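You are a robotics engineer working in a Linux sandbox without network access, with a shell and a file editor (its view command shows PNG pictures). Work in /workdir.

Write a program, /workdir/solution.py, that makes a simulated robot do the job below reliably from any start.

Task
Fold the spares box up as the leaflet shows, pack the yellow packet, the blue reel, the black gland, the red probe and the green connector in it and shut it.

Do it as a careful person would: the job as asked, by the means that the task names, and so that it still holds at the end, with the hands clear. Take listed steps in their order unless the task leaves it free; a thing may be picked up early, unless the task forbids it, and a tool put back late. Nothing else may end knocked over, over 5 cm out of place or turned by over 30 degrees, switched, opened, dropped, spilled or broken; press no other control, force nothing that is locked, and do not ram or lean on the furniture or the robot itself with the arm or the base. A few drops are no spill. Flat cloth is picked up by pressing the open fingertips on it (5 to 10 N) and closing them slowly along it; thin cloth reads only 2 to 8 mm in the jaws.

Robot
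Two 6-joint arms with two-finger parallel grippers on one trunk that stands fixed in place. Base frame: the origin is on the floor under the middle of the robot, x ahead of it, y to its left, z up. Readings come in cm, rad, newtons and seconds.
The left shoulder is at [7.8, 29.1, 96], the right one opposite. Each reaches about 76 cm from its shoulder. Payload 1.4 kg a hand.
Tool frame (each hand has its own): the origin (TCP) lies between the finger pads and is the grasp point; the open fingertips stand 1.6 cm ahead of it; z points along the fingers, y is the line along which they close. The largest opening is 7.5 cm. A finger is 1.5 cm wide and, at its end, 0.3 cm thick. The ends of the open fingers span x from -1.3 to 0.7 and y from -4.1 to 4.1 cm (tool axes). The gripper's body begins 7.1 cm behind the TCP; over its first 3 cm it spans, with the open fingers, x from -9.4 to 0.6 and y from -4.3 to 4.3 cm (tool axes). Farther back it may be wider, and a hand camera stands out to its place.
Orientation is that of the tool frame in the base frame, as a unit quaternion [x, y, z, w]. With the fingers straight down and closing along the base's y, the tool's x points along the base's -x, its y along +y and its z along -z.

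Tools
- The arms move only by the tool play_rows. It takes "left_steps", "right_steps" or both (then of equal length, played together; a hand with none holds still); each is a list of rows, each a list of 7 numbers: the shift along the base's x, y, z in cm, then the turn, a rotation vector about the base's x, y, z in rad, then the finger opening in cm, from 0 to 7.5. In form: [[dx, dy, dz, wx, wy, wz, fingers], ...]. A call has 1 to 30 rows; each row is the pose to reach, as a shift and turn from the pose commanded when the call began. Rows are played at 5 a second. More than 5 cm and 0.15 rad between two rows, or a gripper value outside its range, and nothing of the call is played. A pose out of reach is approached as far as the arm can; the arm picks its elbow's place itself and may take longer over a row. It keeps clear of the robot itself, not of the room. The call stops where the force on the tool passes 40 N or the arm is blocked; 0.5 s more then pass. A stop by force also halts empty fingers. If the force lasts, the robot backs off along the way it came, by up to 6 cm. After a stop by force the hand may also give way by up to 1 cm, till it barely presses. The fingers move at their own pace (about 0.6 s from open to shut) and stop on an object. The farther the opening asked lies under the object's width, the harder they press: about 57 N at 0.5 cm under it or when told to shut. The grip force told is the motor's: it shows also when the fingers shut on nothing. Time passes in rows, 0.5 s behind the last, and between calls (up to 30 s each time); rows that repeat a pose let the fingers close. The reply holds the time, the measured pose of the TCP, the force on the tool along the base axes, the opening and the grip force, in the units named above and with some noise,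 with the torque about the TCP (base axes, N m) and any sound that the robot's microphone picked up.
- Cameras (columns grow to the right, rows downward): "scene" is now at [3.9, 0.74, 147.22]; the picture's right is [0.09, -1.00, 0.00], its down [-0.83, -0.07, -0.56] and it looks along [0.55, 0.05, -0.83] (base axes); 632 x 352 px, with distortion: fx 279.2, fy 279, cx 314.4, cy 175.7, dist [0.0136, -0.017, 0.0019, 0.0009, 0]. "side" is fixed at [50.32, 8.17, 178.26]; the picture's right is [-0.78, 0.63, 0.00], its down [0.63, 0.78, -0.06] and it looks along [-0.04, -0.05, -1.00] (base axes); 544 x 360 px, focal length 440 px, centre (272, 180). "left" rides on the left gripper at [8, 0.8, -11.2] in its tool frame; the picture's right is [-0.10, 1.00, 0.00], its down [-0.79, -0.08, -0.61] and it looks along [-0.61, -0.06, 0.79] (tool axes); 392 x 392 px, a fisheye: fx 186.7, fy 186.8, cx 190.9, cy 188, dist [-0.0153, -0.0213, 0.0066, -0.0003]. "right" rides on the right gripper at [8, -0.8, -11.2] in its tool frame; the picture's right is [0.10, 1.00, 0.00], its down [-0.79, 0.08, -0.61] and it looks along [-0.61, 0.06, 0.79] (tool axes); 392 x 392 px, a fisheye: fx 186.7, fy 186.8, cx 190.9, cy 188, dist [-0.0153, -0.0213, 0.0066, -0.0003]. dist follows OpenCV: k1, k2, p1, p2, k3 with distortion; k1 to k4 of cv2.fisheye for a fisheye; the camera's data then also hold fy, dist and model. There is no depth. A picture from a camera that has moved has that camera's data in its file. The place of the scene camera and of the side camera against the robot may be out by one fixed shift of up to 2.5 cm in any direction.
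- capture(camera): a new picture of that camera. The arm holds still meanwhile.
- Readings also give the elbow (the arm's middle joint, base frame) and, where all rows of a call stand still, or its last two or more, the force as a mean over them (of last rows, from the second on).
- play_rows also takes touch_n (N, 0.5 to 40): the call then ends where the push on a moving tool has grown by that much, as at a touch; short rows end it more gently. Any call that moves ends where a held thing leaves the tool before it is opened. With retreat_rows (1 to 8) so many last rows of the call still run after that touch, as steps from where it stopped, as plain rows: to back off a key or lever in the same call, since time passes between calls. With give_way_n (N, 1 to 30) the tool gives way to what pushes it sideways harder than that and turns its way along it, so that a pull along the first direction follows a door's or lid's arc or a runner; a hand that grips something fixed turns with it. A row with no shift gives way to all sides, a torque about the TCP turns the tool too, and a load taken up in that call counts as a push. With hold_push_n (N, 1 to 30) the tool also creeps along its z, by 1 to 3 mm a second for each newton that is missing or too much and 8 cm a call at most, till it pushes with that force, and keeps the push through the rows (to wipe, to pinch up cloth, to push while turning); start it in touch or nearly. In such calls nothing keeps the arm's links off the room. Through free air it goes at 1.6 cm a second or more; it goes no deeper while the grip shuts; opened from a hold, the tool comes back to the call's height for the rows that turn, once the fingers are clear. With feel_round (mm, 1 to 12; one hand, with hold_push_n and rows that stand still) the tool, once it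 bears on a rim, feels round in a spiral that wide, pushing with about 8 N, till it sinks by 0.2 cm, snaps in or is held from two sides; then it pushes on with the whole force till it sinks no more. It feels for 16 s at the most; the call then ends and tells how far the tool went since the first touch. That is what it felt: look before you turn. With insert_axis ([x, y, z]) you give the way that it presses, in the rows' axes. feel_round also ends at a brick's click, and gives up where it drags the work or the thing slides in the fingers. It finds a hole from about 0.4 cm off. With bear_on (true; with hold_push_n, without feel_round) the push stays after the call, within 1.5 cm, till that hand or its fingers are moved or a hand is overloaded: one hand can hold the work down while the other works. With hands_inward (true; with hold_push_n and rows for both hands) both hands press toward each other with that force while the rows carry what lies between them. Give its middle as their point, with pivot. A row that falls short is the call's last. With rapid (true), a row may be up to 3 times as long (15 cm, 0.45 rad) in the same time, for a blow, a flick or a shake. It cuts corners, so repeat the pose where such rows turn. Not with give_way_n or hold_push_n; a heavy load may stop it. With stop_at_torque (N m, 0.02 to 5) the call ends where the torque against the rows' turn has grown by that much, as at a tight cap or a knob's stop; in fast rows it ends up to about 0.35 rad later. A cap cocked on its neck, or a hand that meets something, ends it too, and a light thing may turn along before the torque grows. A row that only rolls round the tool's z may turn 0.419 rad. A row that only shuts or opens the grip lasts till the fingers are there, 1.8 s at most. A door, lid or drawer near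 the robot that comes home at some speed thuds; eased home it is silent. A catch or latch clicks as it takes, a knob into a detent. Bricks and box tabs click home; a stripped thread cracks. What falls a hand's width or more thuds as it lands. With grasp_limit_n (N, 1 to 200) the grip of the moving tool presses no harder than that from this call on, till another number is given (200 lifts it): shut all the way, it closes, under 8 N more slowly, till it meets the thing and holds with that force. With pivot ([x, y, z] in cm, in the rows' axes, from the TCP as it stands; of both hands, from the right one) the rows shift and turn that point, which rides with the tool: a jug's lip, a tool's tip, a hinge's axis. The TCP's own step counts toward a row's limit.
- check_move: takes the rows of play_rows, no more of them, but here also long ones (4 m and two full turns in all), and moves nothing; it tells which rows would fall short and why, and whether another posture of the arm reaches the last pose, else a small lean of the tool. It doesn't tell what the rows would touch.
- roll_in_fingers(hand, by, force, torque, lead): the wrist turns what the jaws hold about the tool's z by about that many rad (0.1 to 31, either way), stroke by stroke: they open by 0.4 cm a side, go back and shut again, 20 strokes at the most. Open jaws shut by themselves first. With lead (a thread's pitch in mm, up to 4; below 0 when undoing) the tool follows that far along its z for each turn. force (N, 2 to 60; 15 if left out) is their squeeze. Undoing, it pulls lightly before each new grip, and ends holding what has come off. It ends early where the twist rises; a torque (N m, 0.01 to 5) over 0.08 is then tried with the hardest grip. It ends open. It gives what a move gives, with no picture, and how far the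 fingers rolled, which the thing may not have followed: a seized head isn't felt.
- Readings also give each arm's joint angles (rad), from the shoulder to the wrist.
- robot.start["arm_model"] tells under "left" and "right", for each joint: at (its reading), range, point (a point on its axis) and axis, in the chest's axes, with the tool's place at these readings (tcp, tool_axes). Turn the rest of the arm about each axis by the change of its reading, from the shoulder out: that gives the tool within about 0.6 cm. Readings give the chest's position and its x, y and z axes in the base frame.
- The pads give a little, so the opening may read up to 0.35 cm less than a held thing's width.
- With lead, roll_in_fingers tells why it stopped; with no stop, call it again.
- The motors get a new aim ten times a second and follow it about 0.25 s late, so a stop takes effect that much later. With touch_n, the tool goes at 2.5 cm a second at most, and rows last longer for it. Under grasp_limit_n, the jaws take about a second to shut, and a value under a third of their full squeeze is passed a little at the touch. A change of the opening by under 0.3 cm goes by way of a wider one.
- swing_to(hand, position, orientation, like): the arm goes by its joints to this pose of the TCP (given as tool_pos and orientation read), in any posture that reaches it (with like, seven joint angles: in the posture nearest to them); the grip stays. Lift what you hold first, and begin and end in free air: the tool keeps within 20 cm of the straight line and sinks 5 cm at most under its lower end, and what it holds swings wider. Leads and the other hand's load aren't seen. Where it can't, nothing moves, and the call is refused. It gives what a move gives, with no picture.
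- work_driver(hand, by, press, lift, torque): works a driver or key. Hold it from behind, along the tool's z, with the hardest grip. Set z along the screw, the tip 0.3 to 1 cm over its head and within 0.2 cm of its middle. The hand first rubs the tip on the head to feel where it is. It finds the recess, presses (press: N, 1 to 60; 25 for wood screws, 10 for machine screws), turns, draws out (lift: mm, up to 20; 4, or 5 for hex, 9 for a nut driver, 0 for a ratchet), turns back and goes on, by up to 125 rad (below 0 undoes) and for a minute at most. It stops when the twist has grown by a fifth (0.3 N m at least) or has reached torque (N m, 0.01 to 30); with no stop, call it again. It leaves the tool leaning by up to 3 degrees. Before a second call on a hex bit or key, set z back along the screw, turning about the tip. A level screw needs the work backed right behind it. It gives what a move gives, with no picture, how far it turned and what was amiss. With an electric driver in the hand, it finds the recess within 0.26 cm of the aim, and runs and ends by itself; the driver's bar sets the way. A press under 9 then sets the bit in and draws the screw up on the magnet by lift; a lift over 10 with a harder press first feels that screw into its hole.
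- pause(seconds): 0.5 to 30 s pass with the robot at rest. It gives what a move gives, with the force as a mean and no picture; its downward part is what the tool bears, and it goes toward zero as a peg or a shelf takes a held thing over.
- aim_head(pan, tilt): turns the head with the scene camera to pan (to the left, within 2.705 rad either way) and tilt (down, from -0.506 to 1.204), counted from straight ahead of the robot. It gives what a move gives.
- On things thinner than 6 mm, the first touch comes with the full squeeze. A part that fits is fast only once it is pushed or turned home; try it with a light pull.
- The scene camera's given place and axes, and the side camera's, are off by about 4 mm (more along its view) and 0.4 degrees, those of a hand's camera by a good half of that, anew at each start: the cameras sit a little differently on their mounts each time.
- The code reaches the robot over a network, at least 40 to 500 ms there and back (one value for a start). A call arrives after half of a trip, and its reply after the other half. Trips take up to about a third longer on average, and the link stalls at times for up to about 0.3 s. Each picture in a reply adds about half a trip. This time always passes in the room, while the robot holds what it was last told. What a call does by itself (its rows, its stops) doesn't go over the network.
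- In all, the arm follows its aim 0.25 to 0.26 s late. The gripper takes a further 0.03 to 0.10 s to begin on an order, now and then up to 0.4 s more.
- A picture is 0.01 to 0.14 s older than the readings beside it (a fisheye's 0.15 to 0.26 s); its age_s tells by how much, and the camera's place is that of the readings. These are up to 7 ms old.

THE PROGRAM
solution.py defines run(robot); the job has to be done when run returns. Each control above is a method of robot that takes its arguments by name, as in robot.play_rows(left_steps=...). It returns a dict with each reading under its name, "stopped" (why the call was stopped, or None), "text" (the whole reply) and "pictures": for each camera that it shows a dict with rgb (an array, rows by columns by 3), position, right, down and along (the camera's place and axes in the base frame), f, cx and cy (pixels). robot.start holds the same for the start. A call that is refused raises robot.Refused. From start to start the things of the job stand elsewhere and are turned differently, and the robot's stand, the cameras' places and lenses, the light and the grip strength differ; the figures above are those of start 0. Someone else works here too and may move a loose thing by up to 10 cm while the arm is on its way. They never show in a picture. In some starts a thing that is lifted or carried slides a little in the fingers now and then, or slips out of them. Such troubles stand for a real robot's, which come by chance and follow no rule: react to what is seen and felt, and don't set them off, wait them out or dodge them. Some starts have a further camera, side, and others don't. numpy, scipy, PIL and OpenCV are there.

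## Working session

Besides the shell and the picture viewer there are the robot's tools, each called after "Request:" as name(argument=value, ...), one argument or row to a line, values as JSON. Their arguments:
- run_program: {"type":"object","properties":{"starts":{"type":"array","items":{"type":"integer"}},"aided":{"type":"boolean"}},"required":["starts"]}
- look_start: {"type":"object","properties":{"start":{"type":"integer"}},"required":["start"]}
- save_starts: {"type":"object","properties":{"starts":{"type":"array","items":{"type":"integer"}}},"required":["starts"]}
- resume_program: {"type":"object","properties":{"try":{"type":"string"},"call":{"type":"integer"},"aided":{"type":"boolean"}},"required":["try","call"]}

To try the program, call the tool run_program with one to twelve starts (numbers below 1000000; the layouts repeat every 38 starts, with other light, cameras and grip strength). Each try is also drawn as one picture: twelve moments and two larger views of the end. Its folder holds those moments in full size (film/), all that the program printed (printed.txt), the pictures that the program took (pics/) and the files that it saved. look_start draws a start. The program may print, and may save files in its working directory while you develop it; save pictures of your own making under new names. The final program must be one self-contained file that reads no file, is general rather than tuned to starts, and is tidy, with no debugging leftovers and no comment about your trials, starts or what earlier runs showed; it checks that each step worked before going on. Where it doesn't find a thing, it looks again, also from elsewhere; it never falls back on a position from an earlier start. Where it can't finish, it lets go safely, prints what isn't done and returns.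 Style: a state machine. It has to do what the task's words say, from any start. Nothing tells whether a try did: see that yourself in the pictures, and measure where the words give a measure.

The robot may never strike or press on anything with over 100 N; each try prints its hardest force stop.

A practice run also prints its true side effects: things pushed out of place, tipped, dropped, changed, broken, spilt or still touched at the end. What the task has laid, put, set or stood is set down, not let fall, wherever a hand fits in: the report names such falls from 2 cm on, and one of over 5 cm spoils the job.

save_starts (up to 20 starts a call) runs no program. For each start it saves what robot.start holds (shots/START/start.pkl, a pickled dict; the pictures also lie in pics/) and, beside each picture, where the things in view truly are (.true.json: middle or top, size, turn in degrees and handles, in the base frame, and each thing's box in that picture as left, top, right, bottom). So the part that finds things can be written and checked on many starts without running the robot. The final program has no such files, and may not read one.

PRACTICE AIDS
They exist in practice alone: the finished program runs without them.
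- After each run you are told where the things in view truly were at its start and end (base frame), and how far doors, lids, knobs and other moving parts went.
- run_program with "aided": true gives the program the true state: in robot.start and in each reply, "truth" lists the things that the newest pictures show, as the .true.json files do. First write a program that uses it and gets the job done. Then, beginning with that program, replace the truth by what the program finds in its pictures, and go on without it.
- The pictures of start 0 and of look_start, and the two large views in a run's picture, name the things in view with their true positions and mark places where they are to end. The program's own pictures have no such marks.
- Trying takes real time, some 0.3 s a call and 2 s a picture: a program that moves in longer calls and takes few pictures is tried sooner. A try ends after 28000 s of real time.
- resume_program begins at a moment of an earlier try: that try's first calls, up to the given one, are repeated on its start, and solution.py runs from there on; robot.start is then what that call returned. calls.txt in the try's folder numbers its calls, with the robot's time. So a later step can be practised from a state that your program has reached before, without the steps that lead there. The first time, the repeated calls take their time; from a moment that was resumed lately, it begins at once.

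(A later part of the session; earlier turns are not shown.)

```bash
cd /workdir; ls p; wc -l p/*
```

```text
1_geo.py
2_arm.py
3_box.py
45_parts.py
4_see.py
5_cal.py
6_bench.py
7_hands.py
8_job.py
   121 p/1_geo.py
   404 p/2_arm.py
   133 p/3_box.py
    76 p/45_parts.py
   232 p/4_see.py
    61 p/5_cal.py
   188 p/6_bench.py
   515 p/7_hands.py
   409 p/8_job.py
  2139 total
```

```bash
cd /workdir; cat p/8_job*
```

```text
# ------------------------------------------------------------------ the job

class State(Enum):
    SURVEY = 'finding the box and the parts'
    CLEAR = 'making room for the box'
    SIDES = 'folding up the sides'
    EARS = 'folding in the ears'
    FRONT = 'rolling over the front wall'
    WINGS = 'folding in the wings and the flap'
    LID = 'raising the lid'
    PACK = 'packing the parts'
    SHUT = 'shutting the box'
    DONE = 'done'
    RECOVER = 'backing off'
    GIVE_UP = 'giving up'


# The angles at which the hinges should come to rest while the box stands open.
OPEN = ({name: 86 if 'side' in name else 101 if 'wing' in name else 92 for name in HINGES} |
        {'front wall': 90, 'wall top': 84, 'inner wall': 96, 'back wall': 38, 'lid': 10, 'flap': 60})
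STEEP = 58      # a wing that stands flatter than this would jam between the fingers if it were pinched over
# Where the box is best worked on: x, y, its turn, and how far its middle keeps from the leaflet and the table's edge.
STANDS = {'far side': (38.5, 5, 8, 19.5, 6), 'near edge': (38.5, 5, 8, 15.5, 10.3), 'near side': (38.5, 5, 8, 15.5, 6),
          'square': (40, 0, 0, 16.5, 6), 'front': (40, 0, 0, 14.5, 6), 'lid': (40, 0, 0, 15, 10)}
# Spots round the flat blank that the fingers need as well.
FINGER_ROOM = np.vstack([lattice((-5, 0, 5), (-21,), (0,)), lattice((-15.8, 15.8), (-5, -2, 2, 5), (0,)),
                         lattice((-14.3, 14.3), (18, 21, 23), (0,)), lattice((-3, 0, 3), (31.8,), (0,))])


def wished(*names):
    return {name: OPEN[name] for name in names}


def corners(part, place):
    half = vec(*part.size) / 2
    return apply(place, part.body * (1, 1, 0) if part.round else lattice((-half[0], 0, half[0]), (-half[1], half[1]), (0,)))


class Job:
    """A state machine. Each state's handler does one thing, looks at the result and names the next state."""

    def __init__(self, robot):
        self.rig = Rig(robot)
        self.bench = Bench(self.rig)
        self.hands = None
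        self.tries = Counter()
        self.unpacked = list(PARTS)
        self.grips = {part: [] for part in PARTS}   # the grips tried on each part where it lies now
        self.state = self.step = State.SURVEY   # the step is the last state that was part of the job proper
        self.trouble = None

    def run(self):
        while self.state is not State.DONE:
            if self.state not in (State.RECOVER, State.GIVE_UP):
                self.step = self.state
            try:
                self.state = getattr(self, self.state.name.lower())()
            except Stopped:
                self.state = State.RECOVER
            except Stuck as trouble:
                self.state, self.trouble = State.GIVE_UP, trouble

    def may(self, what, limit):
        """Counts a try and tells whether it is within the limit."""
        self.tries[what] += 1
        return self.tries[what] <= limit

    def must(self, what, limit):
        if not self.may(what, limit):
            raise Stuck(f'{what} failed')

    @property
    def angles(self):
        return self.bench.box.angles

    @property
    def lid_slope(self):
        return self.angles['back wall'] + self.angles['lid']

    def free_hands(self):
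        """Lifts both hands off the work and sets down what they carry where it came from."""
        self.tries['blocked'] += 1
        arms, again = self.rig.arms[::(-1) ** self.tries['blocked']], self.tries['blocked'] > 1
        if not again and (holder := next((arm for arm in arms if arm.pressing), None)):
            # The box has to be held down while the other hand comes off it.
            arms = holder.other, holder
            holder.follow(holder.pressing, step=1)
        for arm in arms:
            if not arm.load and not arm.pressing:
                arm.grip(WIDE if self.step in (State.EARS, State.FRONT) else min(WIDE, arm.gap + 1.5), hold=2)
            arm.rise(4 * again * unit((arm.chain.shoulder - arm.reading()[:3, 3]) * (1, 1, 0)))
        for arm in self.rig.arms:
            if arm.load:
                self.hands.put(arm, arm.load)

    def recover(self):
        """Frees the hands after a move was cut short, and looks at what has come of it."""
        self.must('backing off', 40)
        self.free_hands()
        if self.step is not State.SURVEY:
            self.bench.look()
        self.tries['blocked'] = 0
        return self.step

    def give_up(self):
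        steps = list(State)
        undone = [state.value for state in steps[steps.index(self.step):steps.index(State.DONE)]]
        print(f'Stopped because {self.trouble}. Not done: {", ".join(undone)}.')
        if self.unpacked:
            print(f'Not packed: {", ".join(part.name for part in self.unpacked)}.')
        for _ in range(3):
            with suppress(Stopped):
                self.free_hands()
                self.bench.overview()
                break
        return State.DONE

    def survey(self):
        bench = self.bench
        self.must('the calibration', 4)
        if not bench.calibrate(bench.find_blank()):
            return State.SURVEY
        self.hands = Hands(bench)
        bench.map_table(bench.overview())
        bench.find_parts(PARTS)
        bench.map_table(bench.overview())
        return State.CLEAR

    def work_pose(self, stand):
        bench, sense = self.bench, self.hands.sense
        x, y, yaw, behind, before = STANDS[stand]
        return table_pose(max(min(x, bench.leaflet - behind), bench.front_edge + before),
                          min(y * sense, bench.left_edge - 29 + 9 * sense), 90 + (90 + yaw) * sense)

    def bring(self, stand, crease=(0, 0, 0)):
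        """Drags the box to a stand. A crease that is to be pressed on has to end over the table, or the box would tip."""
        goal = self.work_pose(stand)
        for attempt in range(7):
            change = difference(self.bench.box.pose, goal)
            near = abs(change[0]) < 1.6 and abs(change[1]) < 2.5 and abs(change[5]) < 0.07
            borne = apply(self.bench.box.pose, crease)[0] > self.bench.front_edge + 0.5
            if borne and (near or attempt >= 3):
                return
            if near:
                goal = pose(None, 0.4 * X) @ goal
            with self.bench.working({}):
                self.hands.drag(goal)
        raise Stuck('the box does not stay on the table')

    def arms_for(self, part):
        return sorted(self.rig.arms, key=lambda arm: norm(self.bench.places[part][:3, 3] - arm.chain.shoulder))

    def untried(self, part, grips):
        return [grip for grip in grips if grip not in self.grips[part]]

    def free_spots(self, part, arm, busy, relay):
        """Spots on the table for a part, the best first: clear of the busy points, uncrowded and in easy reach.
        A relay spot lies between the two arms, on the blank too while that is flat."""
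        spots, room = PLAN[::3, ::3].reshape(-1, 3), self.bench.room[::3, ::3].ravel()
        others = [self.bench.places[other][:3, 3] for other in self.unpacked if other is not part]
        room = np.minimum(room, cdist(spots, np.reshape(others, (-1, 3))).min(1, initial=99) - 3.5)
        distance = norm((spots - arm.chain.shoulder)[:, :2])
        leeway = np.full(len(spots), 99) if relay and self.step is State.CLEAR else busy.query(spots[:, :2])[0]
        leeway = leeway - part.size[0] / 2
        cost = (np.maximum(0, 4 - leeway) + 1.5 * np.maximum(0, 6 - room) + 0.3 * np.maximum(0, np.abs(distance - 38) - 10) +
                0.05 * norm(spots - (vec(40, 0, TABLE) if relay else self.bench.places[part][:3, 3])) * (1 + 5 * relay))
        usable = (room > 3.5) & (leeway > 1.7) & (distance < 56)
        return spots[usable][np.argsort(cost[usable])[:120]]

    def set_aside(self, part, busy):
        """Moves a part to a free spot from which it can be packed, or else to where the other hand can take it on."""
        bench, hands, place = self.bench, self.hands, self.bench.places[part]
        around, grips = {'obstacles': bench.box.surface()}, {}
        headings = [heading for heading in range(0, 360, 15) if part.size[0] < 6 or abs(sind(heading)) < 0.8]
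        options = sorted(self.untried(part, product(headings, (10, 25, -8, -22, 38, -32, 45, 50))),
                         key=lambda o: abs(o[1] - 8) + (not part.round) * (45 * abs(sind(2 * o[0])) + 20 * abs(sind(o[0]))))
        for arm in self.arms_for(part):
            grips[arm] = arm.choose(partial(hands.grasp, part, place), options, 1, **around)
        for relay, (arm, (grip, margin)) in product((False, True), grips.items()):
            spots, taker = self.free_spots(part, arm, busy, relay), arm.other if relay else arm
            for spot, skew in product(spots[:len(spots) * (margin > 0.1)], (0, 35, -35, 70, -70, 100, -100)):
                goal = table_pose(*spot[:2], bearing(spot - arm.chain.shoulder) - grip[0] + skew)
                goal[2, 3] += CARD * (norm(around['obstacles'] - spot).min() < 2)
                ways = hands.grasp(part, goal, *grip)
                if arm.margin(ways, **around) > min(margin, 1.2) - 0.1 and self.can_take(taker, part, goal, relay):
                    self.grips[part].append(grip)
                    if hands.pick(arm, part, grip) and hands.put(arm, ways[1]):
                        bench.places[part], self.grips[part] = goal, []
                    bench.find_parts(self.unpacked)
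                    return
        arm = self.arms_for(part)[0]
        if not 62 < norm((place[:3, 3] - arm.chain.shoulder)[:2]) < 78:
            raise Stuck(f'the {part.name} is out of reach')
        hands.draw_closer(arm, part)
        bench.find_parts(self.unpacked)

    def can_take(self, arm, part, place, only_take):
        if only_take:
            return any(arm.margin(self.hands.grasp(part, place, heading, 25)) > 1.5 for heading in (0, 180))
        return self.packing(arm, part, place, 1.4) is not None

    def packing(self, arm, part, place, needed):
        """The grip with which the arm can take a part from that place to its slot, and its pose there; or None."""
        hands = self.hands
        box = self.bench.box if self.step is State.PACK else Box(self.work_pose('lid'), OPEN)
        slot = apply(box.pose, (part.slot[0] * hands.sense, part.slot[1], CARD))
        azimuth = bearing(-hands.own_end(arm) if part.round else -hands.sense * X)

        def goal(heading):
            return pose(box.pose[:3, :3] @ turn(Z, azimuth - heading), slot)

        def plan(*grip):
            return hands.grasp(part, place, *grip) + hands.grasp(part, goal(grip[0]), *grip)

        options = [(heading, tilt) for tilt in (18, 8, 28, 36) for heading in range(0, 360, 45 if part.round else 180)]
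        grip, margin = arm.choose(plan, self.untried(part, options), 1.4, obstacles=box.surface())
        return (grip, goal(grip[0])) if margin >= needed else None

    def clear(self):
        """Sets aside each part that lies where the box will go, or that could not be packed from where it lies."""
        bench = self.bench
        blank = Box(np.eye(4)).surface()
        goals = [self.work_pose(stand) for stand in STANDS]
        path = [blend(bench.box.pose, goal, share) for goal in goals[:2] for share in np.linspace(0, 1, 6)]
        busy = cKDTree(np.vstack([apply(T, blank) for T in path + goals] + [apply(T, FINGER_ROOM) for T in goals])[:, :2])
        for part in PARTS:
            place = bench.places[part]
            in_the_way = busy.query(corners(part, place)[:, :2])[0].min() < 1.1
            if in_the_way or not any(self.packing(arm, part, place, 1) for arm in self.arms_for(part)):
                if self.may(f'setting aside the {part.name}', 5):
                    self.set_aside(part, busy)
                    return State.CLEAR
        bench.look()
        return State.SIDES

    def start_crease(self, arm, name, stand, enough):
        """Gives one more stroke to a panel that lies too flat to be folded over. Tells whether it needed one."""
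        angle, failures = max(0, self.angles[name]), self.tries[f'folding the {name}']
        enough = STEEP if failures and 'wing' in name else enough + 5 * failures
        strokes = failures + (4 if enough == STEEP else 2)
        if angle > enough or angle > 15 and self.tries[f'deepening the {name}'] >= strokes:
            return False
        self.tries[f'deepening the {name}'] += angle > 15
        self.must(f'creasing the {name}', 25)
        self.bring(stand, PANELS[name].hinge)
        with self.bench.working({name: 13 if name == 'wall top' else angle + 18}):
            self.hands.pinch_up(arm, name, angle, self.tries[f'creasing the {name}'] - 1)
        return True

    def sides(self):
        hands, names = self.hands, ('left side', 'right side')[::int(self.hands.sense)]
        creases = zip(('wall top', *names), ('far side', 'far side', 'near edge'), (10.5, 20, 26))
        if any(self.start_crease(hands.front_arm, *crease) for crease in creases):
            return State.SIDES
        for name, arm, stand in zip(names, (hands.front_arm, hands.lid_arm), ('far side', 'near side')):
            if self.angles[name] < 81 and self.may(f'folding the {name}', 3 if self.angles[name] > 76 else 5):
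                self.bring(stand)
                with self.bench.working(wished(name) | {ear: -10 for ear in HINGES if PANELS[ear].parent == name}):
                    with hands.holding(arm.other, 9.5 * hands.own_end(arm.other)[1]):
                        hands.push_over(arm, name, 152, 15.5, 14 + 1.3 * self.tries[f'folding the {name}'])
                return State.SIDES
            if self.angles[name] < 70:
                raise Stuck(f'the {name} does not stay up')
        return State.EARS

    def ears(self):
        hands = self.hands
        for end, arm, y in (('back', hands.lid_arm, -10.5), ('front', hands.front_arm, 4.5)):
            names = [name for name in (f'left {end} ear', f'right {end} ear') if self.angles[name] < 76]
            if names:
                self.must(f'folding in the {end} ears', 4)
                self.bring('square')
                with self.bench.working(wished('left side', 'right side', *names) | {'wall top': 13}):
                    if end == 'front' and self.angles['wall top'] > 24 - 7 * (self.tries['folding in the front ears'] > 1):
                        hands.flatten_front()
                    with hands.holding(arm.other, y):
                        for name in names:
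                            hands.fold_ear(arm, name)
                return State.EARS
        return State.FRONT

    def front(self):
        """The wall is locked once both tabs have been heard to click home."""
        hands, locked = self.hands, wished('front wall', 'wall top', 'inner wall')
        standing = self.angles['front wall'] > 78 and self.angles['wall top'] + self.angles['inner wall'] > 160
        if not standing:
            self.must('rolling over the front wall', 7)
            self.rig.clicks = 0
        elif self.rig.clicks >= 2 or not self.may('driving the tabs home', 7):
            return State.WINGS
        elif self.tries['driving the tabs home'] % 2:
            with self.bench.working(locked):
                hands.press_wall_top()
            return State.FRONT
        self.bring('front')
        with self.bench.working(locked), hands.holding(hands.lid_arm, 4.5):
            if standing:
                hands.straddle_front()
            else:
                hands.roll_front()
            hands.lock_front()
        return State.FRONT

    def wings(self):
        if self.angles['front wall'] < 70:
            return State.FRONT
        hands, names = self.hands, (*('left wing', 'right wing')[::int(self.hands.sense)], 'flap')
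        creases = zip(names, ('square', 'lid', 'square'), (21, STEEP, 20))
        if any(self.start_crease(hands.lid_arm, *crease) for crease in creases):
            return State.WINGS
        for name in names:
            # The wings have to drop into the box freely; the flap keeps its spring, which holds the lid shut.
            tries, angle = self.tries[f'folding the {name}'], self.angles[name]
            if angle >= (45 if name == 'flap' else 93 if tries < 3 else 86):
                continue
            self.must(f'folding the {name}', 8)
            self.bring('lid' if angle > STEEP else 'square')
            with self.bench.working(wished(name)):
                if angle > STEEP:
                    hands.pinch_over(hands.lid_arm, name)
                elif name == 'flap':
                    with hands.holding(hands.front_arm, 14.5):
                        hands.push_over(hands.lid_arm, name, 104 + 7 * tries, 20)
                else:
                    with hands.holding(hands.front_arm, 9, 22):
                        hands.push_over(hands.lid_arm, name, 165, 15, 12)
            return State.WINGS
        return State.LID

    def lid(self):
        hands = self.hands
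        if self.angles['front wall'] < 70:
            return State.FRONT
        if self.lid_slope > (36 if self.tries['raising the lid'] < 4 else 20):
            return State.PACK
        self.must('raising the lid', 7)
        if self.lid_slope < 6:
            self.bring('lid')
        self.rig.headroom = TABLE + 20
        low = self.lid_slope < 16
        hoped = {'back wall': 20, 'lid': 5, 'flap': self.angles['flap']} if low else wished('back wall', 'lid')
        with self.bench.working(hoped), hands.holding(hands.front_arm, -1, 38):
            if low:
                hands.lift_lid()
            else:
                hands.raise_lid()
        return State.LID

    def inside(self, part, slack):
        """Whether a part lies in the box and, but for that slack, out of the way of the wings and the flap."""
        x, y, _ = apply(inverse(self.bench.box.pose), corners(part, self.bench.places[part])).T
        return np.abs(x).max() < 7.8 + slack and -5.3 - slack < y.min() and y.max() < 7 + slack

    def pack(self):
        if not self.unpacked:
            return State.SHUT
        bench, hands, part = self.bench, self.hands, self.unpacked[0]
        self.must(f'packing the {part.name}', 7)
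        for arm in self.arms_for(part):
            if plan := self.packing(arm, part, bench.places[part], 0.5):
                grip, goal = plan
                above, way = hands.grasp(part, goal, *grip)
                self.grips[part].append(grip)
                with bench.working({}):
                    laid = hands.pick(arm, part, grip) and hands.put(arm, way)
                    if laid:
                        bench.places[part], self.grips[part] = goal, []
                        arm.go(replace(above, gap=None), above, hold=2)
                        bench.locate(part, arm)
                if not laid:
                    bench.find_parts(self.unpacked)
                if self.inside(part, 0 if self.tries[f'packing the {part.name}'] < 3 else 2):
                    self.unpacked.remove(part)
                return State.PACK
        if self.inside(part, 2):
            self.unpacked.remove(part)
        else:
            self.set_aside(part, cKDTree(bench.box.surface()[:, :2]))
        return State.PACK

    def shut(self):
        shut = {'back wall': 88, 'lid': 93, 'flap': 86}
        if self.angles['front wall'] < 70:
            raise Stuck('the front wall has come open')
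        if self.lid_slope <= 20:
            return State.LID
        # A flap that is tucked in cannot be seen, but one that has stayed outside would stand off at a flatter slope.
        if self.lid_slope > 163 and self.lid_slope + self.angles['flap'] > 233:
            if self.lid_slope > (176 if self.may('pressing the lid', 2) else 171):
                return State.DONE
            self.must('shutting the lid', 6)
            with self.bench.working(shut):
                self.hands.press_lid()
            return State.SHUT
        if norm(difference(self.bench.box.pose, self.work_pose('lid'))[:2]) > 16:
            raise Stuck('the box slides away instead of shutting')
        self.must('shutting the lid', 6)
        self.rig.headroom = TABLE + 22
        with self.bench.working(shut):
            self.hands.lower_lid()
            self.hands.tuck_flap()
            self.rig.pause(5)
        return State.SHUT


def run(robot):
    Job(robot).run()
```

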